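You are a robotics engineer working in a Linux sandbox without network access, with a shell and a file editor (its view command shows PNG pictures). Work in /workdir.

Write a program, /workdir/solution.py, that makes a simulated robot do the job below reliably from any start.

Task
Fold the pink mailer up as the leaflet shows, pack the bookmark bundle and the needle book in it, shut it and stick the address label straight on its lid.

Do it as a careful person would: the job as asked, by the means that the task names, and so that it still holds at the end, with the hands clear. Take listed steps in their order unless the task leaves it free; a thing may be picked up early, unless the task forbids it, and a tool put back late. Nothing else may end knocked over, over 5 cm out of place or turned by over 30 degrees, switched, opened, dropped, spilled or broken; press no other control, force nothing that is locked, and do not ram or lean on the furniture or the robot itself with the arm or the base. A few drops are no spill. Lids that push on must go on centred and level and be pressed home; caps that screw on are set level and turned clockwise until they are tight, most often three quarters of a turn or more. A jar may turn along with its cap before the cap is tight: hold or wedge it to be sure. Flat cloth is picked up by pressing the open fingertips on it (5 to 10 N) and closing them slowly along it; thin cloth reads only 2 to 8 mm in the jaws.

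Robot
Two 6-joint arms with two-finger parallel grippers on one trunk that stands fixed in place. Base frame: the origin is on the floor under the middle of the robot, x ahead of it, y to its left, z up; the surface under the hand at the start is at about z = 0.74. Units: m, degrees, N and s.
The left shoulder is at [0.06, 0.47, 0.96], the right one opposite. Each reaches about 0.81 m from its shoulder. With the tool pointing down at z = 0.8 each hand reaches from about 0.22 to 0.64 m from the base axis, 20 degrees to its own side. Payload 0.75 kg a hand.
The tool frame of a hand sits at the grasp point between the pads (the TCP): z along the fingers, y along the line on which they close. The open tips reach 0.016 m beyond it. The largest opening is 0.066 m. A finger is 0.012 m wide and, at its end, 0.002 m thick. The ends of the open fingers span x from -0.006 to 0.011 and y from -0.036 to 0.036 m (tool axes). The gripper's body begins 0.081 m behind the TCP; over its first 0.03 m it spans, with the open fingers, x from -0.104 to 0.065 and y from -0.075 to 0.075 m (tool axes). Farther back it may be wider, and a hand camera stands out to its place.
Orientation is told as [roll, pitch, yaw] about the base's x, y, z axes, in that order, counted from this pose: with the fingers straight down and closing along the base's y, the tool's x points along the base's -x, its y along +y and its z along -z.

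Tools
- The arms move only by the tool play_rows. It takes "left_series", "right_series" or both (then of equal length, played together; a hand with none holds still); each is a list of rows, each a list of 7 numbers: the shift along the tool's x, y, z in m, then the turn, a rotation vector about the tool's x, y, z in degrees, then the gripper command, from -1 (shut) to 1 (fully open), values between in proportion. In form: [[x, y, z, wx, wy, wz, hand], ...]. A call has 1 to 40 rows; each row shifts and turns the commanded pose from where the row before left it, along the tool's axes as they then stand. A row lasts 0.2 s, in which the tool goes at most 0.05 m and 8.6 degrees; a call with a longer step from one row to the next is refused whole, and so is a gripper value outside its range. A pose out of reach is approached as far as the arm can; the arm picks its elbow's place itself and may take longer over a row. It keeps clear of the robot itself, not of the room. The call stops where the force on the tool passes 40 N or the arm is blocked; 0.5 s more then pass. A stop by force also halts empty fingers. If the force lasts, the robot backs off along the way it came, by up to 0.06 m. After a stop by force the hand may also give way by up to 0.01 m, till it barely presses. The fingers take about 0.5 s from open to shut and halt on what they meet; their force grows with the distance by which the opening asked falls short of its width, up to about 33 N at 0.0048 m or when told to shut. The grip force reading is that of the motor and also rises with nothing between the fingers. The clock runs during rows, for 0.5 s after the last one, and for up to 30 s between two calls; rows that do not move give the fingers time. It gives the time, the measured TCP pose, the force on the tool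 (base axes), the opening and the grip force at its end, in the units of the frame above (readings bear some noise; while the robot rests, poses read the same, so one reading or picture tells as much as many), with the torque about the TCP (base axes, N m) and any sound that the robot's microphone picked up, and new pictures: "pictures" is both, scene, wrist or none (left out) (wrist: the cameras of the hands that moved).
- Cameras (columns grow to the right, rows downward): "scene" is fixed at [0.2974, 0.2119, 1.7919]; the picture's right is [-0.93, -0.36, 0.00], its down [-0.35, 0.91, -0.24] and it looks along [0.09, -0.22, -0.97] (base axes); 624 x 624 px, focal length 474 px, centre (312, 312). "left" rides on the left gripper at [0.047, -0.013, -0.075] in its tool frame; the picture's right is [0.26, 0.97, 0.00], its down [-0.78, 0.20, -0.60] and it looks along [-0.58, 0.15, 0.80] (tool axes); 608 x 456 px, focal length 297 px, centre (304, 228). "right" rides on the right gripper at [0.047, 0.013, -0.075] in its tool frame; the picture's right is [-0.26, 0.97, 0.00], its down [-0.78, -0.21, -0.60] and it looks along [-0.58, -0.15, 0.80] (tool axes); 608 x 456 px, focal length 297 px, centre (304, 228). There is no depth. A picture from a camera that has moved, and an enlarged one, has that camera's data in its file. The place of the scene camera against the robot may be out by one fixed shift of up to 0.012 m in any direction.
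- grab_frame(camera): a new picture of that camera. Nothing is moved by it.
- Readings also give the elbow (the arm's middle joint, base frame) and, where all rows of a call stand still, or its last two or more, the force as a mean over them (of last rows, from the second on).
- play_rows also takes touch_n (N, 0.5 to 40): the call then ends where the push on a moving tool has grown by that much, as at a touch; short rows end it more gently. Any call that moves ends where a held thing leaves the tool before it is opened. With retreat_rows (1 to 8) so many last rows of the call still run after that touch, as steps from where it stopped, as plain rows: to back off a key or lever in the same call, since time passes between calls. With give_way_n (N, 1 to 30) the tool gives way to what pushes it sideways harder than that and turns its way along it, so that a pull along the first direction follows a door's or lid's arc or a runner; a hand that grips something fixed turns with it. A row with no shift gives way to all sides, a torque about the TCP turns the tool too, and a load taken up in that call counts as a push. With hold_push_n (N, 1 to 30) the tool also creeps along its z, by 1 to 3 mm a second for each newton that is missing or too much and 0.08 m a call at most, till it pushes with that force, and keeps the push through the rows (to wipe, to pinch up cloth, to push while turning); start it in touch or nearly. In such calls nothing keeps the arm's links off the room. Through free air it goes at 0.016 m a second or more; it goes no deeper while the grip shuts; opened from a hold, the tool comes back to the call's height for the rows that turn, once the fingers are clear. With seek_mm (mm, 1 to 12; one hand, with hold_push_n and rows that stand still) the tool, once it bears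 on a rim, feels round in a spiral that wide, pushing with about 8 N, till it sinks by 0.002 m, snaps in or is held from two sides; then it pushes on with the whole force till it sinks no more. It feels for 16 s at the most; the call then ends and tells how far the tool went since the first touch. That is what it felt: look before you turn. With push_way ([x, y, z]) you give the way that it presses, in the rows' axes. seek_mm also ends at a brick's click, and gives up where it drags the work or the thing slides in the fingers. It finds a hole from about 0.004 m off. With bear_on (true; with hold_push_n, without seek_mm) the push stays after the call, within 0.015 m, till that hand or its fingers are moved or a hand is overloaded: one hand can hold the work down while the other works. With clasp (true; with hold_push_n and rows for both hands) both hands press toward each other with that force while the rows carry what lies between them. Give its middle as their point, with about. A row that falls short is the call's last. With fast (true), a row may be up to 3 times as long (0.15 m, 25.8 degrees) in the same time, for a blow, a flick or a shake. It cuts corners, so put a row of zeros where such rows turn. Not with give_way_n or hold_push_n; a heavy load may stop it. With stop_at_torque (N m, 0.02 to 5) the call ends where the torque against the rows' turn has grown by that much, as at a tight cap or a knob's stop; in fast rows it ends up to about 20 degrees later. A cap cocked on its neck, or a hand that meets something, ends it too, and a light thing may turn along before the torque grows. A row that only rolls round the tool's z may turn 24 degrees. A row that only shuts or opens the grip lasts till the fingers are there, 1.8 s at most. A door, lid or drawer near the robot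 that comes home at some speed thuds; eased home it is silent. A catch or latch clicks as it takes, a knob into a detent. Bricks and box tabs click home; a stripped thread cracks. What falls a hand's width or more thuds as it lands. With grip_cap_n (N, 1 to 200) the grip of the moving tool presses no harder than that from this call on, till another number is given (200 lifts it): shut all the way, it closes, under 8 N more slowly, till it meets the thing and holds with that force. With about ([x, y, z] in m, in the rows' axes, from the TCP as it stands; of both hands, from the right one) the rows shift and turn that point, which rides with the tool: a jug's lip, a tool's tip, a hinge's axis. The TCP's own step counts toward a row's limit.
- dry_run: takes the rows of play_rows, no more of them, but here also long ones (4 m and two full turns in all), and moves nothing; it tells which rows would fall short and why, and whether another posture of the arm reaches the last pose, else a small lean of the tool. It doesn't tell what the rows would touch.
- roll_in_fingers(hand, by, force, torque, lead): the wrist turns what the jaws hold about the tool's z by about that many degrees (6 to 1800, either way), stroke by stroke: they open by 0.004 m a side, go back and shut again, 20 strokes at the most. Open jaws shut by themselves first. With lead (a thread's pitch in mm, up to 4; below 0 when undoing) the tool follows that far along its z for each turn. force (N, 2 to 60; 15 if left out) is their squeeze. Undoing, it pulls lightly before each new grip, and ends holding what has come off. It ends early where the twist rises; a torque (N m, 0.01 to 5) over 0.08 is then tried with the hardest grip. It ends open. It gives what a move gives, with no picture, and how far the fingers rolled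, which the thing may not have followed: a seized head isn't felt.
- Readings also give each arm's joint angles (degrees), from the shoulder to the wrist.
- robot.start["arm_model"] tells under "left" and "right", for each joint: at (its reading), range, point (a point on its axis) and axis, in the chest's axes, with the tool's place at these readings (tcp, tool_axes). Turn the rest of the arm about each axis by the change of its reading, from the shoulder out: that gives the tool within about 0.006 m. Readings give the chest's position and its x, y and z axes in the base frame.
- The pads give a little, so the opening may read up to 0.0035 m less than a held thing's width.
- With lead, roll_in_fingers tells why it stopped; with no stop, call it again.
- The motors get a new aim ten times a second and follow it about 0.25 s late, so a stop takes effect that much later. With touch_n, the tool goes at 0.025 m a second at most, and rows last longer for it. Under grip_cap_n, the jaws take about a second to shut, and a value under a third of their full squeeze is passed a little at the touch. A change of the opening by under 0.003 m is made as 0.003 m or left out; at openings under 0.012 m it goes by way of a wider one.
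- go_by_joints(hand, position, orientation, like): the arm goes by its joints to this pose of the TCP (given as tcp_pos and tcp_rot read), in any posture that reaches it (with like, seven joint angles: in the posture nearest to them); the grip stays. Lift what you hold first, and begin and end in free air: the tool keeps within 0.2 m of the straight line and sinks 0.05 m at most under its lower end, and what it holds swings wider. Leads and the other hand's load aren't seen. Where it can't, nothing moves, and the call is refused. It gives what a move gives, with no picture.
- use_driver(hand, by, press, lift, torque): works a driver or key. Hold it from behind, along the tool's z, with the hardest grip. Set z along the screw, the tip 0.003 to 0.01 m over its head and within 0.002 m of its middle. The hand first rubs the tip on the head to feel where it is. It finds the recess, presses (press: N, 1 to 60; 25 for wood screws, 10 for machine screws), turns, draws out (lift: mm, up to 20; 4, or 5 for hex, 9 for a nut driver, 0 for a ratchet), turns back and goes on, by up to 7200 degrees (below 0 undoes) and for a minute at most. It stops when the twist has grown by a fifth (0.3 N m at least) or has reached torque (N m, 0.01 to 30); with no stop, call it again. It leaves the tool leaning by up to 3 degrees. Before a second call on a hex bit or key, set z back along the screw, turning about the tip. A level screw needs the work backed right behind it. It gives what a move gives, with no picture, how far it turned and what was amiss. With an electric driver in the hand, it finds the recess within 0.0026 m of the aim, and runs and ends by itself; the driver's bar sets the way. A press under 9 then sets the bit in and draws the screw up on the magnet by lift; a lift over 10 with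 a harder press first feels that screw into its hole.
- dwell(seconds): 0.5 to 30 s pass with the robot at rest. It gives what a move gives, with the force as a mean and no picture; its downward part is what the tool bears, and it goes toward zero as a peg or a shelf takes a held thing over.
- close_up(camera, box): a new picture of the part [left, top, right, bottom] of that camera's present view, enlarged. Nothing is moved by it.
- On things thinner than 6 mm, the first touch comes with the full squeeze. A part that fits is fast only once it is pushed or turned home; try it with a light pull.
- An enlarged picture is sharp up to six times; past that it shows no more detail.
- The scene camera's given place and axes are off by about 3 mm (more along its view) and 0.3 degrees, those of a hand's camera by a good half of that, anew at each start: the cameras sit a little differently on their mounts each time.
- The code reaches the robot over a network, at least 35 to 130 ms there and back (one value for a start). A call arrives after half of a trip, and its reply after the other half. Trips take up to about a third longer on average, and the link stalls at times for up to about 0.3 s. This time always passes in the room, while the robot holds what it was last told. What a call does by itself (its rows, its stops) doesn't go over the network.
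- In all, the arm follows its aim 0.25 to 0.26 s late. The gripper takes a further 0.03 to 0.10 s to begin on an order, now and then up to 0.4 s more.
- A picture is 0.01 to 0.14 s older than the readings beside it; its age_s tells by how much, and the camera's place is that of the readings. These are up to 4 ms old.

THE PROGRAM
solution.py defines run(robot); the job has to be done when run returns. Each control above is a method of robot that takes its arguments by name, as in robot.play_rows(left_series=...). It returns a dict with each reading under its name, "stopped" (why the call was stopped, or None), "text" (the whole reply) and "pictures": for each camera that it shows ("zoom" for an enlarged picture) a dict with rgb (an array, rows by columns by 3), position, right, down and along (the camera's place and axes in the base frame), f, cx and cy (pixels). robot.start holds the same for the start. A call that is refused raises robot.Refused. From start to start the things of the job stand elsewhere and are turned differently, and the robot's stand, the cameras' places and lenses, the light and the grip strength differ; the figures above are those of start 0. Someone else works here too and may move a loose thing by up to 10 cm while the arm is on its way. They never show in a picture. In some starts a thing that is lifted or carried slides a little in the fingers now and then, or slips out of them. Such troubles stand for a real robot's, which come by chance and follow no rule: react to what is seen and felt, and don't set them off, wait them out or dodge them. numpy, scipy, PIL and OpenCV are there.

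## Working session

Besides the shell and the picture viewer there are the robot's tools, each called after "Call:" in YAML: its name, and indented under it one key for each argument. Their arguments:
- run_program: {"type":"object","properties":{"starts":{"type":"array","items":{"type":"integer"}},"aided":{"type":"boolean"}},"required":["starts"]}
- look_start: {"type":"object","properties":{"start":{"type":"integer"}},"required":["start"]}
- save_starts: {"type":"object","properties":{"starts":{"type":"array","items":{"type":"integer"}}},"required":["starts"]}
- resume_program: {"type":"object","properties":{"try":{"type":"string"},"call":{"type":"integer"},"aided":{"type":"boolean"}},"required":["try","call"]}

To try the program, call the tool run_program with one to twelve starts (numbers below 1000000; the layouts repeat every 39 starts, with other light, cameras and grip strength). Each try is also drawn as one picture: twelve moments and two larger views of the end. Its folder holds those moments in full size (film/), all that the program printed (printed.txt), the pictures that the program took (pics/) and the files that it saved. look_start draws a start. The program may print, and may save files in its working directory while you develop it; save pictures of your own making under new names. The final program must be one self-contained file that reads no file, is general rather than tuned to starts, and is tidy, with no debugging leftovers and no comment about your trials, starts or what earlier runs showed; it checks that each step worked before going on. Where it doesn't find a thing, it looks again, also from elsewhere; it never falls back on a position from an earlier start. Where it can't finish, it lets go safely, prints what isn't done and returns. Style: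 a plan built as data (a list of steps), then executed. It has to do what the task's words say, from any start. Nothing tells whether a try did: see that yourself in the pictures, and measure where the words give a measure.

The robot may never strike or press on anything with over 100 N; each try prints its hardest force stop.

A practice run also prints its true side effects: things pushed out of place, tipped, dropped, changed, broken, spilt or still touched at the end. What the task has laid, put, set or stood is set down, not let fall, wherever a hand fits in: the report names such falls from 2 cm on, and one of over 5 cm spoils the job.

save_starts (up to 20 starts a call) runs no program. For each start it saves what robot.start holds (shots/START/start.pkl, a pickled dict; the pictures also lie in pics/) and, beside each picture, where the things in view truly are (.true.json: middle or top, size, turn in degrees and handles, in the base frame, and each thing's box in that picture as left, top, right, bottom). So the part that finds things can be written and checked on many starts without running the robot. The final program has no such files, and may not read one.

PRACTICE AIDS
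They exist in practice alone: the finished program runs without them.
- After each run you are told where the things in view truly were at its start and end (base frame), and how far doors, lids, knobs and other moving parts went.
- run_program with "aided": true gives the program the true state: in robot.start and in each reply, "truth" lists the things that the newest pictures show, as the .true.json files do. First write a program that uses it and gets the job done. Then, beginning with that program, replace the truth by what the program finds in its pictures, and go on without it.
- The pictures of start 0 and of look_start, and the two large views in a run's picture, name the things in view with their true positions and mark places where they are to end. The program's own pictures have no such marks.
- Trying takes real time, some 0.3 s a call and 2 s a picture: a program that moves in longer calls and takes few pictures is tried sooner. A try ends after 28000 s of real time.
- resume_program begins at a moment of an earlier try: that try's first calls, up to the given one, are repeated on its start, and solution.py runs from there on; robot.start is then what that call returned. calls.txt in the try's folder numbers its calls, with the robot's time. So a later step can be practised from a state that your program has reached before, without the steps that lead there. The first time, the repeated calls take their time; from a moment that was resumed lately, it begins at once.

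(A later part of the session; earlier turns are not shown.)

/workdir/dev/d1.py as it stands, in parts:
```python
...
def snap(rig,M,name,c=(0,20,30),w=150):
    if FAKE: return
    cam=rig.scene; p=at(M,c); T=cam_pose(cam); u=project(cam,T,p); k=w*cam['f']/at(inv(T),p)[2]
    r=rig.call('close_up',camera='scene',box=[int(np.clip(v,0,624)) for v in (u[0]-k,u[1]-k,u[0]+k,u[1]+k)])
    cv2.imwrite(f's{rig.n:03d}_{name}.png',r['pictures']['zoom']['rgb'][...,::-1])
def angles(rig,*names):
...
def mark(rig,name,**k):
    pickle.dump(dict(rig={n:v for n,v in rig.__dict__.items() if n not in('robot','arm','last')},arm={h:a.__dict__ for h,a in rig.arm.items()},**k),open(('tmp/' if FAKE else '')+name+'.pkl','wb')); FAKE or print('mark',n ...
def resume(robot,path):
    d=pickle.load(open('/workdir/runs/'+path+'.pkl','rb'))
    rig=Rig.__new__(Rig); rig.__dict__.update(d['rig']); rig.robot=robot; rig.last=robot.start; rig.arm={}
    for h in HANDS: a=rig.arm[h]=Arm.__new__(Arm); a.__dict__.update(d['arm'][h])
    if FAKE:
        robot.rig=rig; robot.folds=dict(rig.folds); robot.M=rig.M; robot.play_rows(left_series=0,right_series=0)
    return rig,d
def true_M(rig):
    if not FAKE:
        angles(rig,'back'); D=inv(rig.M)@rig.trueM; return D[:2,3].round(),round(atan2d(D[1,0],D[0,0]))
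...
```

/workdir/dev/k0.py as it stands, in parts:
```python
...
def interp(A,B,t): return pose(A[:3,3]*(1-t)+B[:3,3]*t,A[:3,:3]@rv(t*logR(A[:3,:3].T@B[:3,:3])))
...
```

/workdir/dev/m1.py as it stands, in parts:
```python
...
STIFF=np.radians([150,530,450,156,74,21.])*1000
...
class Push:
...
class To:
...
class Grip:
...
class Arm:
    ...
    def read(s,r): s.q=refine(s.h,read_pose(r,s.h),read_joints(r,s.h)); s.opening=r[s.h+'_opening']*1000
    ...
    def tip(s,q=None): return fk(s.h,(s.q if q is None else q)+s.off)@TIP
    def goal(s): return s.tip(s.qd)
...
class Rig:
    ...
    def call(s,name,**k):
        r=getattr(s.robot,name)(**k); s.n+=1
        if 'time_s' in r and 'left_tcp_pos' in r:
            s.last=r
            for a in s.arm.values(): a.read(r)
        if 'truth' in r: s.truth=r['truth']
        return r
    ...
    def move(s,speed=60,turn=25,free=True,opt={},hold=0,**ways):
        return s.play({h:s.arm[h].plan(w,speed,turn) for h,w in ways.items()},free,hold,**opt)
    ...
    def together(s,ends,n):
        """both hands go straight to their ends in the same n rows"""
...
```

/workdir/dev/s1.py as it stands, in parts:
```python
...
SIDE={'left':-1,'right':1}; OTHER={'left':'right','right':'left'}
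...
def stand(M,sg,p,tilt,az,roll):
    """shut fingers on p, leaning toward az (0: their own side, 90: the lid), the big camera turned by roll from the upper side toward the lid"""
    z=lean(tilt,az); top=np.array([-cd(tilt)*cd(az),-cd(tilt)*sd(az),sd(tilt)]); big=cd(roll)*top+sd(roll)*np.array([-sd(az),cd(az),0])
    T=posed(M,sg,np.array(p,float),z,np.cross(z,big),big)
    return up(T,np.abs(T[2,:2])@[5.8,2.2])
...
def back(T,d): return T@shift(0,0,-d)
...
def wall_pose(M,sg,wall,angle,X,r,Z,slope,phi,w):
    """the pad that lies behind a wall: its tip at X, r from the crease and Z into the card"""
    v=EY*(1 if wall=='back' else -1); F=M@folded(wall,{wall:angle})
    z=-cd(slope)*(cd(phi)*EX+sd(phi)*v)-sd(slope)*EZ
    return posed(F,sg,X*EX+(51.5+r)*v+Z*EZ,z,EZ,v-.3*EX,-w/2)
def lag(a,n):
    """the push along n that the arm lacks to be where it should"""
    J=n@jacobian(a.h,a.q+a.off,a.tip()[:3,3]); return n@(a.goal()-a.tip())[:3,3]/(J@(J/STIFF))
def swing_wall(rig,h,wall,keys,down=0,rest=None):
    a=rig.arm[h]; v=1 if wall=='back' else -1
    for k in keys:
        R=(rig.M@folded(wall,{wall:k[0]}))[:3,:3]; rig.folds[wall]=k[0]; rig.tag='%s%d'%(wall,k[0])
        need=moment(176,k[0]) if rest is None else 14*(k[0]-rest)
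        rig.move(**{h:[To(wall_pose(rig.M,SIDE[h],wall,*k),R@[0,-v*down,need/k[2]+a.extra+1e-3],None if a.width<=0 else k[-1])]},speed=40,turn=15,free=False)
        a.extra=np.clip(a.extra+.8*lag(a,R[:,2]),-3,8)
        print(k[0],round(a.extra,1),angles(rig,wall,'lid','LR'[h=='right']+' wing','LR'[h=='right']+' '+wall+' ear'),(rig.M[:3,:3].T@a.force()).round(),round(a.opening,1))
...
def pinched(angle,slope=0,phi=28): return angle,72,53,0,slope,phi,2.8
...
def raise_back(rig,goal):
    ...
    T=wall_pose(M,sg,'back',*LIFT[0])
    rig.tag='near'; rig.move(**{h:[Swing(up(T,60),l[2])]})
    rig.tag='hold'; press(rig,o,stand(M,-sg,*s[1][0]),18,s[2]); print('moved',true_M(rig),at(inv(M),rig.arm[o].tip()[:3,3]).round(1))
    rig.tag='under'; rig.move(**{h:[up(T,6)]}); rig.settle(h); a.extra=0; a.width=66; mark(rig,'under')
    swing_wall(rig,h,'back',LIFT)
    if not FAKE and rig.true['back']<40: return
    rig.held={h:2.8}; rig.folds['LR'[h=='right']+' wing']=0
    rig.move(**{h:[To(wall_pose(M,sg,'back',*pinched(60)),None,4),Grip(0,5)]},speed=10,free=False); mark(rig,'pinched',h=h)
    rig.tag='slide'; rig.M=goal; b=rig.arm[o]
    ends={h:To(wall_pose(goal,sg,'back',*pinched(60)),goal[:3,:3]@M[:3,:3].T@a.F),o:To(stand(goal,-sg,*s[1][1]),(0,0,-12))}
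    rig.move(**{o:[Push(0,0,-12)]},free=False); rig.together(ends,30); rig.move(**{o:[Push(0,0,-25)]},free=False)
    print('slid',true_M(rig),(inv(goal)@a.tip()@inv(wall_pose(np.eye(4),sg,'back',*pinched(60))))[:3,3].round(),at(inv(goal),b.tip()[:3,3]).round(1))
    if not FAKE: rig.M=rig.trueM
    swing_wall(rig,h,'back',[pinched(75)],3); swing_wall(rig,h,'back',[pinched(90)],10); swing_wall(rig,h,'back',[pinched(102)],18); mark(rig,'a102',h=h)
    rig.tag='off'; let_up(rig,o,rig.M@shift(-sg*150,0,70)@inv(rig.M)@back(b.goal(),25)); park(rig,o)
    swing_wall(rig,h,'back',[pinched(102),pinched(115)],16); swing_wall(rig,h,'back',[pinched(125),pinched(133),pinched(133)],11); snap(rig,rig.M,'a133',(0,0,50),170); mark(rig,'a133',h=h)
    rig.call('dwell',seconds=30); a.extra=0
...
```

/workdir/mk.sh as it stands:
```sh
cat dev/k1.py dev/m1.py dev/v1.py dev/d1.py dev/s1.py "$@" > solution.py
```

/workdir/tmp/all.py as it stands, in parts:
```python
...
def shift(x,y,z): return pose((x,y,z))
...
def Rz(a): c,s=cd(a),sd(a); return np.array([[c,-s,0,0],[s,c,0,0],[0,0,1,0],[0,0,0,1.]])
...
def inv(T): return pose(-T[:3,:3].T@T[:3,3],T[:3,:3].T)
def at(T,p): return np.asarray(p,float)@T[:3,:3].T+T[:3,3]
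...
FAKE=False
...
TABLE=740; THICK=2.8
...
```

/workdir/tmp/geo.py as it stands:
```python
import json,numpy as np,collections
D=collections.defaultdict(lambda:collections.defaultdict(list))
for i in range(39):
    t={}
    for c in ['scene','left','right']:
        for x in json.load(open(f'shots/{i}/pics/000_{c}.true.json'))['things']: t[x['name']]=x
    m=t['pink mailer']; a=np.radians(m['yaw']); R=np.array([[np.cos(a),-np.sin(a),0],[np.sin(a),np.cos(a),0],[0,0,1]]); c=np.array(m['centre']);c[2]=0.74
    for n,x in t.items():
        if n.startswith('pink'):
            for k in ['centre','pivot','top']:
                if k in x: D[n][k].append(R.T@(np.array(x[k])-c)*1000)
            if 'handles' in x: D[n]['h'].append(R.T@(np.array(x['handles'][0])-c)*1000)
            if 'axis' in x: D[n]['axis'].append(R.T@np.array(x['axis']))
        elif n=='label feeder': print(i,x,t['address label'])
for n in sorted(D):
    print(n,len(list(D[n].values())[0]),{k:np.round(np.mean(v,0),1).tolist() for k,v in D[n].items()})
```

Call:
resume_program:
  try: "027_start24"
  call: 4
  aided: true

```text
start 24: the program ran to its end; ended at 129 s after 65 calls; force stops 0; side effects: none; picture: runs/031_start24/film.png
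truly, at the start (base frame, m): pink mailer middle [0.38, 0.101, 0.741], turned -79.0 degrees; bookmark bundle middle [0.538, 0.422, 0.753], turned -84.0 degrees; pink mailer inside top [0.384, 0.102, 0.743], turned -79.0 degrees; needle book middle [0.433, 0.414, 0.753], turned -90.0 degrees; address label middle [0.429, -0.276, 0.815], turned -107.0 degrees; pink mailer right front ear middle [0.322, -0.022, 0.741], turned to -0.0 degrees (shut 90.0, open 0.0); pink mailer right outer wall middle [0.402, -0.017, 0.741], turned to -0.0 degrees (shut 90.0, open 0.0); pink mailer front wall middle [0.301, 0.086, 0.741], turned to 0.0 degrees (shut 90.0, open 0.0); pink mailer right wall top middle [0.409, -0.05, 0.741], turned to -0.0 degrees (shut 90.0, open 0.0); pink mailer right inner wall middle [0.414, -0.081, 0.741], turned to -0.0 degrees (shut 90.0, open 0.0); white order tray middle [0.483, 0.418, 0.746], turned -86.0 degrees; pink mailer left lid wing middle [0.519, 0.23, 0.741], turned to 0.0 degrees (shut 90.0, open 0.0); pink mailer left back ear middle [0.437, 0.224, 0.741], turned to 0.0 degrees (shut 90.0, open 0.0); pink mailer left inner wall middle [0.345, 0.283, 0.741], turned to -0.0 degrees (shut 90.0, open 0.0); pink mailer right back ear middle [0.479, 0.008, 0.741], turned to 0.0 degrees (shut 90.0, open 0.0); pink mailer left wall top middle [0.351, 0.252, 0.741], turned to -0.0 degrees (shut 90.0, open 0.0)
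truly, at the end (base frame, m): pink mailer middle [0.382, 0.034, 0.741], turned -95.0 degrees; bookmark bundle middle [0.538, 0.422, 0.753], turned -84.0 degrees; pink mailer inside top [0.386, 0.034, 0.743], turned -95.0 degrees; needle book middle [0.433, 0.414, 0.753], turned -90.0 degrees; address label middle [0.429, -0.276, 0.815], turned -107.0 degrees; pink mailer left lid wing middle [0.457, 0.129, 0.85], turned to 0.7 degrees (shut 90.0, open 0.0); pink mailer left back ear middle [0.446, 0.139, 0.769], turned to 0.6 degrees (shut 90.0, open 0.0); pink mailer left inner wall middle [0.398, 0.219, 0.743], turned to -0.0 degrees (shut 90.0, open 0.0); pink mailer left wall top middle [0.395, 0.187, 0.742], turned to -0.0 degrees (shut 90.0, open 0.0); pink mailer left outer wall middle [0.392, 0.154, 0.742], turned to 0.8 degrees (shut 90.0, open 0.0); pink mailer lid middle [0.449, 0.029, 0.849], turned to -0.5 degrees (shut 90.0, open 0.0); pink mailer left front ear middle [0.312, 0.15, 0.742], turned to 0.8 degrees (shut 90.0, open 0.0); pink mailer back wall middle [0.438, 0.03, 0.771], turned to 82.0 degrees (shut 90.0, open 0.0); pink mailer tuck flap middle [0.46, 0.028, 0.924], turned to 0.2 degrees (shut 90.0, open 0.0); white order tray middle [0.483, 0.418, 0.746], turned -86.0 degrees; label feeder middle [0.475, -0.29, 0.777], turned -107.0 degrees
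truly, parts that move: pink mailer right front ear turns from 90 (shut) to 0 (open) degrees: -0 at the start, -0 to -0 on the way, 0 at the end; pink mailer right outer wall turns from 90 (shut) to 0 (open) degrees: -0 at the start, -0 to 0.1 on the way, 0.1 at the end; pink mailer front wall turns from 90 (shut) to 0 (open) degrees: 0 at the start, 0 to 0.3 on the way, 0.3 at the end; pink mailer right wall top turns from 90 (shut) to 0 (open) degrees: -0 at the start, -0 to -0 on the way, -0 at the end; pink mailer right inner wall turns from 90 (shut) to 0 (open) degrees: -0 at the start, -0 to -0 on the way, -0 at the end; pink mailer left lid wing turns from 90 (shut) to 0 (open) degrees: 0 at the start, -8 to 28.3 on the way, 0.7 at the end; pink mailer left back ear turns from 90 (shut) to 0 (open) degrees: 0 at the start, -9.7 to 5 on the way, 0.6 at the end; pink mailer left inner wall turns from 90 (shut) to 0 (open) degrees: -0 at the start, -0 to -0 on the way, -0 at the end
15 left (16, 15, 1) (16, 0, -1) (16, (((10, -5, 3), 35, -30, 0), ((0, -10, 3), 35, -75, -90)), 1)
pry L wing 52.8 51.4 LW=28 @[379 102 742]-79 LW=8 @[380 101 742]-80
moved (array([ 1., -2.]), -1) [10.6 -6.3  5.4]
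mark under 20
0 -0.0 back=0 lid=0 LBE=0 LW=8 @[380 101 741]-80 [3. 4. 4.] 65.8
0 -0.0 back=0 lid=0 LBE=0 LW=8 @[380 101 741]-80 [ 9.  3. -3.] 65.8
2 -0.0 back=4 lid=0 LBE=0 LW=28 @[381 101 741]-80 [14.  9. -0.] 66.1
15 0.0 back=10 lid=4 LBE=0 LW=20 @[381 101 741]-80 [ 3. -0.  1.] 66.1
30 0.0 back=25 lid=6 LBE=0 LW=15 @[380 101 741]-80 [-1. -8.  0.] 66.1
45 0.1 back=39 lid=6 LBE=0 LW=12 @[380 101 741]-80 [ 7. -6. -2.] 50.8
60 0.1 back=53 lid=2 LBE=0 LW=12 @[380 101 741]-80 [11. -8. -8.] 20.6
mark pinched 35
slid (array([-7., -6.]), -5) [-9.  6.  5.] [ -2.2 -12.9   2.4]
75 0.2 back=66 lid=2 LBE=1 LW=9 @[374  47 741]-95 [ 14.  -6. -12.] 3.2
90 0.3 back=78 lid=4 LBE=0 LW=10 @[373  47 741]-95 [ 17.  -3. -16.] 3.2
102 0.4 back=85 lid=6 LBE=0 LW=16 @[373  47 741]-95 [ 13.  -5. -20.] 4.2
mark a102 45
102 0.5 back=86 lid=6 LBE=0 LW=16 @[373  47 742]-95 [ 10.  -9. -17.] 3.8
115 0.7 back=97 lid=5 LBE=0 LW=18 @[373  46 742]-95 [ 13.  -2. -17.] 4.9
125 0.7 back=136 lid=-2 LBE=-2 LW=-8 @[381  35 741]-95 [-2. -6. -4.] 3.5
133 0.7 back=137 lid=-0 LBE=-3 LW=-2 @[381  35 741]-95 [-4. -9. -5.] 2.4
133 0.7 back=137 lid=-0 LBE=-3 LW=-2 @[381  35 741]-95 [ -7. -12.  -4.] 2.4
mark a133 58
115 -0.0 back=124 lid=-0 LBE=-2 LW=-7 @[382  34 742]-95 [-8. -8. -2.] 3.2
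100 0.0 back=105 lid=-0 LBE=-1 LW=-2 @[382  34 742]-95 [-5. -6. -5.] 2.4
82 0.1 back=83 lid=-0 LBE=1 LW=1 @[382  34 742]-95 [ -5.  -8. -12.] 2.4
back=82 @[382  34 741]-95
mark backdone 69
```

```bash
cd /workdir && python3 - <<'E'
s=open('dev/s1.py').read()
s=s.replace("/(J@(J/STIFF))","/np.radians(J@(J/STIFF))")
i=s.index("    rig.tag='slide'")
s=s[:i]+'''    return h,s[1][1]
def slide(rig,h,k,goal):
    M=rig.M; o=OTHER[h]; sg=SIDE[h]; a,b=rig.arm[h],rig.arm[o]
    rig.tag='slide'; rig.M=goal
    ends={h:To(goal@inv(M)@a.goal(),goal[:3,:3]@M[:3,:3].T@a.F),o:To(stand(goal,-sg,*k),(0,0,-12))}
    rig.move(**{o:[Push(0,0,-12)]},free=False); rig.together(ends,30); rig.move(**{o:[Push(0,0,-25)]},free=False)
    rig.move(**{h:[Grip(20)]},free=False); rig.held={}
    print('slid',true_M(rig),(inv(goal)@a.tip()@inv(wall_pose(np.eye(4),sg,'back',*pinched(60))))[:3,3].round(),at(inv(goal),b.tip()[:3,3]).round(1))
    if not FAKE: rig.M=rig.trueM
def overfold_back(rig,h):
    o=OTHER[h]; sg=SIDE[h]; a,b=rig.arm[h],rig.arm[o]; K=lambda t:(t,70,50,0,np.interp(t,[80,135],[0,-20]),25,np.interp(t,[80,135],[20,32]))
    swing_wall(rig,h,'back',[K(t) for t in(60,75,90,105,115,125,132,138,138)]); snap(rig,rig.M,'a133',(0,0,50),170); mark(rig,'a133',h=h)
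    rig.call('dwell',seconds=30); a.extra=0
    swing_wall(rig,h,'back',[K(t) for t in(110,82)],0,82)
    rig.tag='out'; T=wall_pose(rig.M,sg,'back',*K(76)); rig.move(**{h:[To(T,(0,0,0),40),back(T,100)]},free=False); print(angles(rig)); mark(rig,'backdone',h=h)
'''
s=s.replace("-3,8)","-3,14)")
open('dev/s1.py','w').write(s)
E
cat > dev/e14.py <<'E'
def run(robot):
    rig,_=resume(robot,'031_start24/pinched'); goal=shift(380,40,TABLE)@Rz(-90); rig.arm['left'].extra=0
    slide(rig,'left',((0,-10,3),35,-75,-90),goal); overfold_back(rig,'left')
E
sh mk.sh dev/e14.py; python3 dev/fake.py 24 -q -p | cut -c1-200
```

```text
   slide 3 r[ 58  54  69  18  26 -28] r.tip-/base:-6 r.tip+/base:-6
   slide 30 l[-19  53  84  99 -68 -78] r[ 69  53  73 -47  43  -4] l.fing-/L wing:-15 r.tip-/base:-6 r.tip+/base:-6
   slide 3 r[ 69  53  73 -47  43  -4] l.fing-/L wing:-15
   slide 3 l[-19  53  84  99 -68 -78] l.fing-/L wing:-7
   back60 2 l[-19  52  88  95 -68 -73] l.tip-/lid:-4 l.tip-/L wing:-4 l.fing-/L wing:-3
   back75 5 l[-21  46  98  89 -61 -54] l.tip-/back:-4 l.tip-/L wing:-4 l.fing-/L wing:-3
   back90 5 l[-22  43 104  84 -58 -36] l.tip-/back:-4 l.tip-/L back ear:-4 l.tip-/L wing:-5 l.fing-/L back ear:-4 l.fing-/L wing:-4
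   back105 5 l[-23  42 108  81 -55 -19] l.tip-/back:-4 l.tip-/L back ear:-4 l.tip-/L wing:-4 l.fing-/L back ear:-4 l.fing-/L wing:-4
   back115 4 l[-24  41 111  79 -53  -8] l.fing-/L back ear:-2 l.fing-/L wing:-2 r.rail/lid:-14 r.rail/tuck:-2
   back125 4 l[-26  40 114  76 -51   3] r.rail/lid:-15 r.rail/tuck:-2 r.cam/lid:1
   back132 3 l[-27  39 116  73 -49  12] r.fing-/lid:-3 r.rail/lid:-14 r.rail/tuck:1 r.cam/lid:-14 r.cam/R wing:5 r.wrist/lid:4 r.wrist/tuck:-12
   back138 2 l[-28  39 118  68 -47  21] r.fing-/lid:-15 r.rail/lid:-15 r.rail/tuck:-3 r.cam/lid:-14 r.cam/R wing:3 r.D405/lid:-5 r.D405/tuck:-14 r.wrist/lid:5 r.wrist/tuck:-13
   back138 1 l[-28  39 118  68 -47  21] r.fing-/lid:-15 r.rail/lid:-15 r.rail/tuck:-3 r.cam/lid:-14 r.cam/R wing:3 r.D405/lid:-5 r.D405/tuck:-14 r.wrist/tuck:-13
   back110 9 l[-24  41 110  80 -54 -14] l.fing-/L wing:-2 r.fing-/lid:-9 r.rail/lid:-15 r.rail/tuck:-2 r.cam/lid:-15 r.cam/R wing:3 r.D405/lid:4 r.D405/tuck:-3 r.wrist/lid:5 r.wrist/tuck:-12
   back82 9 l[-22  44 102  86 -58 -45] l.tip-/back:-4 l.tip-/L back ear:-4 l.tip-/L wing:-4 l.fing-/L back ear:-4 l.fing-/L wing:-4 r.rail/lid:4
   out 11 l[ -9  38 104  99 -68 -54] l.tip-/lid:-4 l.fing-/L wing:-3
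rows 99
```

Call:
resume_program:
  try: "031_start24"
  call: 35
  aided: true

```text
start 24: the program ran to its end; ended at 123 s after 33 calls; force stops 0; side effects: order box is still touched; picture: runs/032_start24/film.png
truly, at the start (base frame, m): pink mailer middle [0.38, 0.101, 0.741], turned -79.0 degrees; bookmark bundle middle [0.538, 0.422, 0.753], turned -84.0 degrees; pink mailer inside top [0.384, 0.102, 0.743], turned -79.0 degrees; needle book middle [0.433, 0.414, 0.753], turned -90.0 degrees; address label middle [0.429, -0.276, 0.815], turned -107.0 degrees; pink mailer right front ear middle [0.322, -0.022, 0.741], turned to -0.0 degrees (shut 90.0, open 0.0); pink mailer right outer wall middle [0.402, -0.017, 0.741], turned to -0.0 degrees (shut 90.0, open 0.0); pink mailer front wall middle [0.301, 0.086, 0.741], turned to 0.0 degrees (shut 90.0, open 0.0); pink mailer right wall top middle [0.409, -0.05, 0.741], turned to -0.0 degrees (shut 90.0, open 0.0); pink mailer right inner wall middle [0.414, -0.081, 0.741], turned to -0.0 degrees (shut 90.0, open 0.0); white order tray middle [0.483, 0.418, 0.746], turned -86.0 degrees; pink mailer left lid wing middle [0.519, 0.23, 0.741], turned to 0.0 degrees (shut 90.0, open 0.0); pink mailer left back ear middle [0.437, 0.224, 0.741], turned to 0.0 degrees (shut 90.0, open 0.0); pink mailer left inner wall middle [0.345, 0.283, 0.741], turned to -0.0 degrees (shut 90.0, open 0.0); pink mailer right back ear middle [0.479, 0.008, 0.741], turned to 0.0 degrees (shut 90.0, open 0.0); pink mailer left wall top middle [0.351, 0.252, 0.741], turned to -0.0 degrees (shut 90.0, open 0.0)
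truly, at the end (base frame, m): pink mailer middle [0.371, 0.048, 0.741], turned -93.0 degrees; bookmark bundle middle [0.538, 0.422, 0.753], turned -84.0 degrees; pink mailer inside top [0.375, 0.047, 0.743], turned -93.0 degrees; needle book middle [0.433, 0.414, 0.753], turned -90.0 degrees; address label middle [0.429, -0.276, 0.815], turned -107.0 degrees; pink mailer front wall middle [0.29, 0.052, 0.742], turned to 0.3 degrees (shut 90.0, open 0.0); pink mailer left lid wing middle [0.466, 0.143, 0.842], turned to 11.6 degrees (shut 90.0, open 0.0); pink mailer back wall middle [0.428, 0.044, 0.771], turned to 79.2 degrees (shut 90.0, open 0.0); pink mailer left back ear middle [0.435, 0.154, 0.769], turned to -1.3 degrees (shut 90.0, open 0.0); pink mailer right outer wall middle [0.364, -0.073, 0.742], turned to 0.0 degrees (shut 90.0, open 0.0); pink mailer right front ear middle [0.285, -0.057, 0.742], turned to 0.0 degrees (shut 90.0, open 0.0); pink mailer left inner wall middle [0.382, 0.233, 0.742], turned to -0.0 degrees (shut 90.0, open 0.0); pink mailer left wall top middle [0.38, 0.201, 0.742], turned to -0.0 degrees (shut 90.0, open 0.0); pink mailer left outer wall middle [0.378, 0.168, 0.742], turned to 0.1 degrees (shut 90.0, open 0.0); pink mailer right back ear middle [0.422, -0.065, 0.769], turned to -1.3 degrees (shut 90.0, open 0.0); pink mailer lid middle [0.463, 0.042, 0.84], turned to -25.5 degrees (shut 90.0, open 0.0)
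truly, parts that move: pink mailer right front ear turns from 90 (shut) to 0 (open) degrees: -0 at the start, -0 to -0 on the way, 0 at the end; pink mailer right outer wall turns from 90 (shut) to 0 (open) degrees: -0 at the start, -0 to 0.1 on the way, 0 at the end; pink mailer front wall turns from 90 (shut) to 0 (open) degrees: 0 at the start, 0 to 0.3 on the way, 0.3 at the end; pink mailer right wall top turns from 90 (shut) to 0 (open) degrees: -0 at the start, -0 to -0 on the way, -0 at the end; pink mailer right inner wall turns from 90 (shut) to 0 (open) degrees: -0 at the start, -0 to -0 on the way, -0 at the end; pink mailer left lid wing turns from 90 (shut) to 0 (open) degrees: 0 at the start, 0 to 28.3 on the way, 11.6 at the end; pink mailer left back ear turns from 90 (shut) to 0 (open) degrees: 0 at the start, -11.1 to 4.9 on the way, -1.3 at the end; pink mailer left inner wall turns from 90 (shut) to 0 (open) degrees: -0 at the start, -0 to -0 on the way, -0 at the end
slid (array([-8., -7.]), -5) [-5. -1.  3.] [ -2.3 -13.1   2.1]
60 -0.2 back=56 lid=1 LBE=1 LW=12 @[373  47 741]-95 [ 6. -4.  3.] 20.6
75 -1.2 back=72 lid=0 LBE=1 LW=12 @[373  47 741]-95 [11.  0. -1.] 20.6
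90 -2.6 back=90 lid=0 LBE=1 LW=12 @[373  47 741]-95 [ 8. -5. -4.] 20.6
105 -3.0 back=108 lid=0 LBE=1 LW=12 @[373  47 741]-95 [ 4. -8. -5.] 24.5
115 -3.0 back=114 lid=-4 LBE=1 LW=12 @[373  47 741]-95 [ 6. -6. -5.] 29.0
125 -0.4 back=117 lid=-9 LBE=1 LW=12 @[372  48 741]-94 [  2. -11.  -7.] 29.4
132 4.6 back=120 lid=-14 LBE=1 LW=12 @[371  48 741]-94 [  0. -16. -10.] 30.4
138 6.0 back=131 lid=-34 LBE=0 LW=11 @[371  48 741]-94 [  4. -13. -11.] 35.3
138 4.7 back=136 lid=-42 LBE=-2 LW=11 @[371  48 741]-94 [  0. -16. -11.] 35.3
mark a133 59
110 -3.0 back=113 lid=-26 LBE=-1 LW=11 @[371  48 741]-93 [5. 3. 5.] 26.6
82 0.1 back=79 lid=-26 LBE=-1 LW=12 @[371  48 741]-93 [0. 1. 5.] 20.3
back=79 lid=-26 LW=12 @[371  48 741]-93
mark backdone 68
```

```bash
cd /workdir && ls && cat mk.sh && wc -l dev/*.py && cat dev/k1.py
```

```text
dev
last.sh
mk.sh
pics
runs
shots
solution.py
start0
tmp
cat dev/k1.py dev/m1.py dev/v1.py dev/d1.py dev/s1.py "$@" > solution.py
   58 dev/d1.py
   39 dev/e1.py
   23 dev/e10.py
   18 dev/e11.py
   15 dev/e12.py
   27 dev/e13.py
    3 dev/e14.py
   13 dev/e15.py
   27 dev/e16.py
   22 dev/e2.py
   12 dev/e3.py
   30 dev/e4.py
   12 dev/e5.py
   23 dev/e6.py
   22 dev/e7.py
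   33 dev/e8.py
   23 dev/e9.py
   38 dev/fake.py
   56 dev/geo.py
   45 dev/k0.py
   70 dev/k1.py
  125 dev/m0.py
  109 dev/m1.py
   11 dev/mont.py
  112 dev/s1.py
   40 dev/v0.py
   57 dev/v1.py
 1063 total
import pickle
import cv2
import numpy as np
from scipy.ndimage import map_coordinates
from scipy.optimize import least_squares
from scipy.spatial import cKDTree
from scipy.spatial.transform import Rotation
np.set_printoptions(precision=3,suppress=True,linewidth=160,legacy='1.25')
# All lengths in mm, all angles in degrees.
DOWN=np.diag([-1.,1,-1])
HANDS=('left','right')
def sd(a): return np.sin(np.radians(a))
def cd(a): return np.cos(np.radians(a))
def atan2d(y,x): return np.degrees(np.arctan2(y,x))
def wrap(a): return (a+180)%360-180
def unit(v): v=np.array(v,float); return v/np.linalg.norm(v)
def pose(p=(0,0,0),R=None):
    T=np.eye(4); T[:3,3]=p
    if R is not None: T[:3,:3]=R
    return T
def shift(x,y,z): return pose((x,y,z))
def Rx(a): c,s=cd(a),sd(a); return np.array([[1,0,0,0],[0,c,-s,0],[0,s,c,0],[0,0,0,1.]])
def Ry(a): c,s=cd(a),sd(a); return np.array([[c,0,s,0],[0,1,0,0],[-s,0,c,0],[0,0,0,1.]])
def Rz(a): c,s=cd(a),sd(a); return np.array([[c,-s,0,0],[s,c,0,0],[0,0,1,0],[0,0,0,1.]])
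def rv(v): return cv2.Rodrigues(np.radians(np.array(v,float)))[0]
def logR(R): return Rotation.from_matrix(R).as_rotvec(degrees=True)
def twist(x): return pose(x[:3],rv(x[3:6]))
def inv(T): return pose(-T[:3,:3].T@T[:3,3],T[:3,:3].T)
def at(T,p): return np.asarray(p,float)@T[:3,:3].T+T[:3,3]
def ortho(R): u,_,v=np.linalg.svd(R); return u@v
def between(A,B,t): return pose(A[:3,3]*(1-t)+B[:3,3]*t,A[:3,:3]@rv(t*logR(A[:3,:3].T@B[:3,:3])))
def apart(A,B): return np.linalg.norm(A[:3,3]-B[:3,3]),np.linalg.norm(logR(A[:3,:3].T@B[:3,:3]))
def aim(p,z,y):
    z=unit(z); y=unit(np.array(y,float)-z*np.dot(y,z)); return pose(p,np.c_[np.cross(y,z),y,z])
def read_pose(r,h): return pose(np.array(r[h+'_tcp_pos'])*1000,Rotation.from_euler('xyz',r[h+'_tcp_rot'],degrees=True).as_matrix()@DOWN)
SHOULDER={'left':np.array([60.,470,960]),'right':np.array([60.,-470,960])}
UPPER,ELBOW,FORE,HAND=300.,59.6,300.,199.8
LIMITS=np.array([[-175,175],[-104,70],[2,178],[-175,175],[-105,126],[-175,175.]])
def read_joints(r,h):
    s=-1 if h=='left' else 1
    return np.array(r[h+'_joint angles'])[[0,1,3,4,5,6]]*[s,1,1,s,1,s]
def links(h,q):
    """frames at shoulder (2), elbow, forearm, wrist, TCP"""
    A=pose(SHOULDER[h])@Rz(q[0]); B=A@Ry(q[1]); C=B@shift(ELBOW,0,UPPER)@Ry(q[2]); D=C@shift(0,0,FORE)@Rz(q[3]); E=D@Ry(q[4])
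    return A,B,C,D,E,E@Rz(q[5])@shift(0,0,HAND)
def fk(h,q): return links(h,q)[5]
def jacobian(h,q,p):
    L=links(h,q); ax=np.array([F[:3,k] for F,k in zip(L,(2,1,1,2,1,2))])
    return np.cross(ax,p-np.array([F[:3,3] for F in L])).T
def ik(h,T):
    """both wrist postures; None if too far"""
    w=T[:3,3]-HAND*T[:3,2]-SHOULDER[h]; r=np.hypot(w[0],w[1]); d=np.linalg.norm(w); u=np.hypot(UPPER,ELBOW); e=atan2d(ELBOW,UPPER)
    if d>u+FORE-.5: return []
    bend=np.degrees(np.arccos((d*d-u*u-FORE**2)/(2*u*FORE)))
    q1,q2,q3=atan2d(w[1],w[0]),atan2d(r,w[2])-atan2d(FORE*sd(bend),u+FORE*cd(bend))-e,bend+e
    R=(Rz(q1)@Ry(q2+q3))[:3,:3].T@T[:3,:3]
    a,b,c=atan2d(R[1,2],R[0,2]),atan2d(np.hypot(R[0,2],R[1,2]),R[2,2]),atan2d(R[2,1],-R[2,0])
    return [np.array([q1,q2,q3,a,b,c]),np.array([q1,q2,q3,wrap(a+180),-b,wrap(c+180)])]
def refine(h,T,q):
    for _ in range(3):
        L=links(h,q); F=L[5]; ax=np.array([A[:3,k] for A,k in zip(L,(2,1,1,2,1,2))])
        J=np.vstack([np.radians(jacobian(h,q,F[:3,3])),ax.T*3]); e=np.r_[T[:3,3]-F[:3,3],3*logR(T[:3,:3]@F[:3,:3].T)]
        q=q+np.linalg.solve(J.T@J+.05*np.eye(6),J.T@e)
    return q
FAKE=False
def hand(p,z,y,big,off=0):
    """fingers along z, closing along y, big camera toward big; the point off along y from the middle of the tips is at p"""
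    T=aim(p,z,y)@shift(0,-off,0)
    return T@Rz(180) if T[:3,0]@big>0 else T
def lean(t,az): return np.array([-sd(t)*cd(az),-sd(t)*sd(az),-cd(t)])
```

```bash
cd /workdir && cat dev/m1.py && cat dev/v1.py
```

```text
# ---------------------------------------------------------------- the arms
PLAY=np.array([.13,.60,.35,.12,.12,.10])
STIFF=np.radians([150,530,450,156,74,21.])*1000
TIP=shift(2.5,0,16)
class Trouble(Exception): pass
class OutOfReach(Trouble): pass
class Swing:
    def __init__(s,T,bend=0): s.T=T; s.bend=bend
class Push:
    def __init__(s,*F): s.F=np.array(F,float)
class To:
    def __init__(s,T,F=None,width=None): s.T=T; s.F=F; s.width=width
class Grip:
    def __init__(s,w,rows=3): s.w=w; s.rows=rows
class Arm:
    def __init__(s,h,r):
        s.h=h; s.off=np.zeros(6); s.mount=np.eye(4); s.sgn=np.zeros(6); s.F=np.zeros(3); s.width=66 if r[h+'_opening']>.06 else -5
        s.read(r); s.resync()
    def read(s,r): s.q=refine(s.h,read_pose(r,s.h),read_joints(r,s.h)); s.opening=r[s.h+'_opening']*1000
    def resync(s): s.qc=s.q.copy(); s.qd=s.q.copy(); s.F=np.zeros(3)
    def tip(s,q=None): return fk(s.h,(s.q if q is None else q)+s.off)@TIP
    def goal(s): return s.tip(s.qd)
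    def solve(s,T,near,weight=(1,1,1,1,1,1)):
        qs=[q-s.off for q in ik(s.h,T@inv(TIP))]
        qs=[q for q in qs if np.all(q>LIMITS[:,0]+1.5) and np.all(q<LIMITS[:,1]-1.5)]
        if not qs: raise OutOfReach(f'the {s.h} hand cannot reach {T[:3,3].round()}')
        return min(qs,key=lambda q:np.abs((q-near)*weight).sum())
    def plan(s,way,speed,turn):
        q,width,F=s.qd,s.width,s.F; out=[]
        for w in way:
            A=s.tip(q)
            if isinstance(w,Grip): width=w.w; out+=[(q,width,F)]*w.rows
            elif isinstance(w,Push): out+=[(q,width,F+(w.F-F)*t) for t in (1/3,2/3,1)]; F=w.F
            elif isinstance(w,Swing):
                end=s.solve(w.T,np.array([0,0,0,0,w.bend*90,0]),(0,0,0,1,abs(w.bend)*100,.3)); t=np.linspace(0,1,101); fine=q+np.outer(t,end-q)
                k=np.cumsum(np.minimum(np.abs(fine[:,4]),20)**2+1); roll=q[3]+(end[3]-q[3])*(k-k[0])/(k[-1]-k[0])
                fine[:,5]+=fine[:,3]-roll; fine[:,3]=roll; fine[:,5]=np.clip(fine[:,5],-173,173)
                Ts=[s.tip(x) for x in fine[::10]]; d=np.array([apart(a,b) for a,b in zip(Ts,Ts[1:])])
                cost=np.r_[0,np.cumsum(np.max([d[:,0]/35,d[:,1]/6.5,np.abs(np.diff(fine[::10],axis=0)).max(1)/9],0))]+t[::10]*1e-6
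                for c in np.linspace(0,cost[-1],int(cost[-1])+2)[1:]:
                    u=np.interp(c,cost,t[::10]); out.append((np.array([np.interp(u,t,x) for x in fine.T]),width,F))
                q=end
            else:
                w=w if isinstance(w,To) else To(w); F0,w0=F,width
                d,a=apart(A,w.T); n=int(np.ceil(max(d/(speed*.2),a/(turn*.2),1))); t=0
                while t<1-1e-9:
                    dt=min(1/n,1-t)
                    while True:
                        nxt=s.solve(between(A,w.T,t+dt),q)
                        if np.abs(nxt-q).max()<9: break
                        dt/=2
                        if dt<.02/n: raise OutOfReach(f'the {s.h} wrist cannot follow to {w.T[:3,3].round()}')
                    t+=dt; q=nxt
                    if w.F is not None: F=F0*(1-t)+np.array(w.F)*t
                    if w.width is not None: width=w0*(1-t)+w.width*t
                    out.append((q,width,F))
        return out
    def rows(s,steps):
        """commands that lead the soft, sticky joints to the wanted angles and push"""
        out=[]; s.expect=s.q.copy()
        for qd,width,F in steps:
            load=jacobian(s.h,qd+s.off,s.tip(qd)[:3,3]).T@F/STIFF
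            d=np.where(np.abs(qd-s.qd)>.03,qd-s.qd,load) if F.any() else qd-s.expect
            moves=np.abs(d)>(.005 if F.any() else .03)
            s.sgn=np.where(moves,np.sign(d),s.sgn); s.expect=np.where(moves,qd,s.expect)
            qc=qd+PLAY*s.sgn+load; A,B=fk(s.h,s.qc),fk(s.h,qc); D=inv(A)@B
            k=min(1,48/(apart(A,B)[0]+1e-9),8.3/(apart(A,B)[1]+1e-9))
            if k<1: qc=s.qc+(qc-s.qc)*k*.97; D=inv(A)@fk(s.h,qc)
            out.append([*map(float,D[:3,3]/1000),*map(float,logR(D[:3,:3])),float(np.clip(width/33-1,-1,1))])
            s.qc,s.qd,s.F,s.width=qc,qd,F,width
        return out
    def force(s):
        w=1/(STIFF*(PLAY+.05)); J=jacobian(s.h,s.q+s.off,s.tip()[:3,3]).T*w[:,None]
        return np.linalg.solve(J.T@J+np.eye(3)/8**2,J.T@(STIFF*(s.qc-s.q-PLAY*s.sgn*.7)*w))
class Rig:
    def __init__(s,robot):
        s.robot=robot; s.arm={h:Arm(h,robot.start) for h in HANDS}; s.last=robot.start; s.n=0; s.scene=robot.start['pictures']['scene']
    def call(s,name,**k):
        r=getattr(s.robot,name)(**k); s.n+=1
        if 'time_s' in r and 'left_tcp_pos' in r:
            s.last=r
            for a in s.arm.values(): a.read(r)
        if 'truth' in r: s.truth=r['truth']
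        return r
    def play(s,steps,free=True,hold=0,**opt):
        n=max(map(len,steps.values()))+hold; steps={h:p+p[-1:]*(n-len(p)) for h,p in steps.items()}
        if FAKE: s.robot.watch(s,steps)
        for k in range(0,n,40):
            r=s.call('play_rows',**{h+'_series':s.arm[h].rows(p[k:k+40]) for h,p in steps.items()},**opt)
            if 'short' in r['text']: print(s.n,[l[:150] for l in r['text'].split('\n') if 'short' in l])
            if r['stopped']:
                print('STOP',s.n,r['stopped'])
                for h in steps: s.arm[h].resync()
                return r
        for h in steps:
            a=s.arm[h]
            if (free is True or h in (free or ())) and not a.F.any(): a.qc=refine(h,fk(h,a.qc)@between(np.eye(4),inv(fk(h,a.expect))@fk(h,a.q),.7),a.qc)
        return r
    def move(s,speed=60,turn=25,free=True,opt={},hold=0,**ways):
        return s.play({h:s.arm[h].plan(w,speed,turn) for h,w in ways.items()},free,hold,**opt)
    def settle(s,*hs): return s.move(**{h:[Grip(s.arm[h].width,2)] for h in hs})
    def together(s,ends,n):
        """both hands go straight to their ends in the same n rows"""
        steps={}
        for h,e in ends.items():
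            a=s.arm[h]; q=a.qd; steps[h]=[]
            for t in np.linspace(0,1,n+1)[1:]:
                q=a.solve(between(a.goal(),e.T,t),q); steps[h].append((q,a.width,a.F if e.F is None else a.F*(1-t)+np.array(e.F)*t))
        return s.play(steps,False)
# ---------------------------------------------------------------- the mailer
TABLE=740; THICK=2.8
def mirrored(half): return half+[(-x,y) for x,y in half[::-1]]
EAR=[(87.4,54.5),(130.5,54.5),(134.6,58.8),(134.6,92.3),(109.5,106.7),(87.4,108.2)]
# name: parent, point on the crease, way from the crease into the panel, outline
PANELS={'base':(None,None,None,mirrored([(90.8,-51.5),(90.8,51.5)])),
 'front':('base',(0,-51.5),(0,-1),mirrored([(0.01,-99.3),(5.5,-100.8),(9.5,-104.8),(11,-110.3),(88,-110.3),(88,-51.5)])),
 'back':('base',(0,51.5),(0,1),mirrored([(88,51.5),(88,110.5)])),
 'lid':('back',(0,110.5),(0,1),mirrored([(80,110.5),(80,209.9)])),
 'tuck':('lid',(0,209.9),(0,1),mirrored([(74.8,209.9),(74.8,241),(73,248.8),(68.2,255.8),(61.2,260.3),(53,262)]))}
for side,sg in(('R',1),('L',-1)):
    for name,parent,x,poly in[('front ear','front',87.4,[(x,-y) for x,y in EAR[::-1]]),('back ear','back',87.4,EAR),
      ('outer','base',90.8,[(90.8,-53),(149.8,-53),(149.8,53),(90.8,53)]),('top',side+' outer',149.8,[(149.8,-48.7),(156.6,-48.7),(156.6,48.7),(149.8,48.7)]),
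      ('inner',side+' top',156.6,[(156.6,-48.4),(213.3,-45.6),(213.3,-10),(216.2,-8),(216.2,8),(213.3,10),(213.3,45.6),(156.6,48.4)]),
      ('wing','lid',79.5,[(79.5,112),(86.5,113.7),(94.7,117),(102.7,122.2),(112.7,131.6),(120.6,141.6),(129.1,155),(129.1,185.5),(79.5,203)])]:
        PANELS[side+' '+name]=(parent,(sg*x,0),(sg,0),[(sg*a,b) for a,b in poly][::sg])
def folded(name,folds):
    """takes points of the flat blank to where they are with these crease angles"""
    parent,p,d,_=PANELS[name]
    if parent is None: return np.eye(4)
    C=shift(*p,THICK/2)
    return folded(parent,folds)@C@pose(R=rv(folds.get(name,0)*np.array([d[1],-d[0],0])))@inv(C)
HALF=[(0,-99.3),(5.5,-100.8),(9.5,-104.8),(11,-110.3),(88,-110.3),(88,-108.2),(109.5,-106.7),(134.6,-92.3),(134.6,-58.8),(130.5,-54.5),(130.5,-53),(150.3,-53),(150.3,-48.7),(213.3,-45.6),(213.3,-10),(216.2,-8),(216.2,8),(213.3,10),(213.3,45.6),(150.3,48.7),(150.3,53),(130.5,53),(130.5,54.5),(134.6,58.8),(134.6,92.3),(109.5,106.7),(88,108.2),(88,110.8),(86.5,113.7),(94.7,117),(102.7,122.2),(112.7,131.6),(120.6,141.6),(129.1,155),(129.1,185.5),(80,203),(80,210),(74.8,210),(74.8,241),(73,248.8),(68.2,255.8),(61.2,260.3),(53,262)]
OUT=np.array(mirrored(HALF)[:-1]); SLOT=np.array([(82,-10.7),(82,10.7),(86.3,10.7),(86.3,-10.7)])
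def cam_pose(c): return pose(np.array(c['position'])*1000,ortho(np.c_[c['right'],c['down'],c['along']]))
def project(c,T,P):
    d=(P-T[:3,3])@T[:3,:3]; return d[...,:2]/np.maximum(d[...,2:],1)*c['f']+[c['cx']-.5,c['cy']-.5]
def samples(poly,step=1):
    P=[];D=[]; poly=np.array(poly,float)
    for a,b in zip(poly,np.roll(poly,-1,0)):
        l=np.linalg.norm(b-a); n=max(1,int(l/step)); t=(np.arange(n)+.5)/n
        P.append(a+np.outer(t,b-a)); D.append(np.tile((b-a)/l,(n,1)))
    return np.vstack(P),np.vstack(D)
def edge_points(rgb):
    im=cv2.GaussianBlur(rgb.astype('f4'),(0,0),1.0); F=im[...,0]-im[...,1]; S=im.sum(2)+30; H=F/S
    gx=cv2.Sobel(F,cv2.CV_32F,1,0)/8; gy=cv2.Sobel(F,cv2.CV_32F,0,1)/8; g=np.hypot(gx,gy)
    v,u=np.nonzero(g>6); n=-np.c_[gx[v,u],gy[v,u]]/g[v,u][:,None]; p=np.c_[u,v].astype(float)
    get=lambda I,q: map_coordinates(I,[q[:,1],q[:,0]],order=1,mode='nearest')
    a,b,c=get(g,p-n),g[v,u],get(g,p+n); k=(b>=a)&(b>c)
    p=p+n*(0.5*(a-c)/np.minimum(a-2*b+c,-1e-6))[:,None]
    k&=(get(H,p-3*n)>0.04)&(get(H,p+3.5*n)<-0.04)&(get(S,p-3*n)>250)
    return p[k],n[k]
def fit_flat(c,T0,M):
    p,n=edge_points(c['rgb'])
    P,D=map(np.vstack,zip(*[samples(x) for x in (OUT,SLOT,(SLOT*[-1,1])[::-1])]))
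    P=at(M,np.c_[P,0*P[:,0]+2.6]); D=np.c_[D,0*D[:,0]]@M[:3,:3].T
    x=np.zeros(6); mk=lambda x:T0@twist(x)
    for s in [25,25,20,15,10,8,6,4,3,2,1.5,1,1,.7,.7,.7]:
        T=mk(x); u=project(c,T,P); t=project(c,T,P+.1*D)-u; t/=np.linalg.norm(t,axis=1)[:,None]+1e-12; N=np.c_[-t[:,1],t[:,0]]
        W=3*s+4
        d,j=cKDTree(np.c_[u,N*W]).query(np.c_[p,n*W])
        res=lambda x:((project(c,mk(x),P[j])-p)*N[j]).sum(1)
        r=res(x); w=1/(1+(r/s)**2)**2*(d<4*s+3)
        J=np.stack([(res(x+1e-3*e)-r)/1e-3 for e in np.eye(6)],1)
        pr=np.diag(1/np.array([10]*3+[4]*3)**2)*(5*s)**2
        x=x-np.linalg.solve(J.T@(w[:,None]*J)+pr,J.T@(w*r)+pr@x)
    return mk(x),w.mean(),np.linalg.inv(J.T@(w[:,None]*J)+1e-6*np.eye(6))
```

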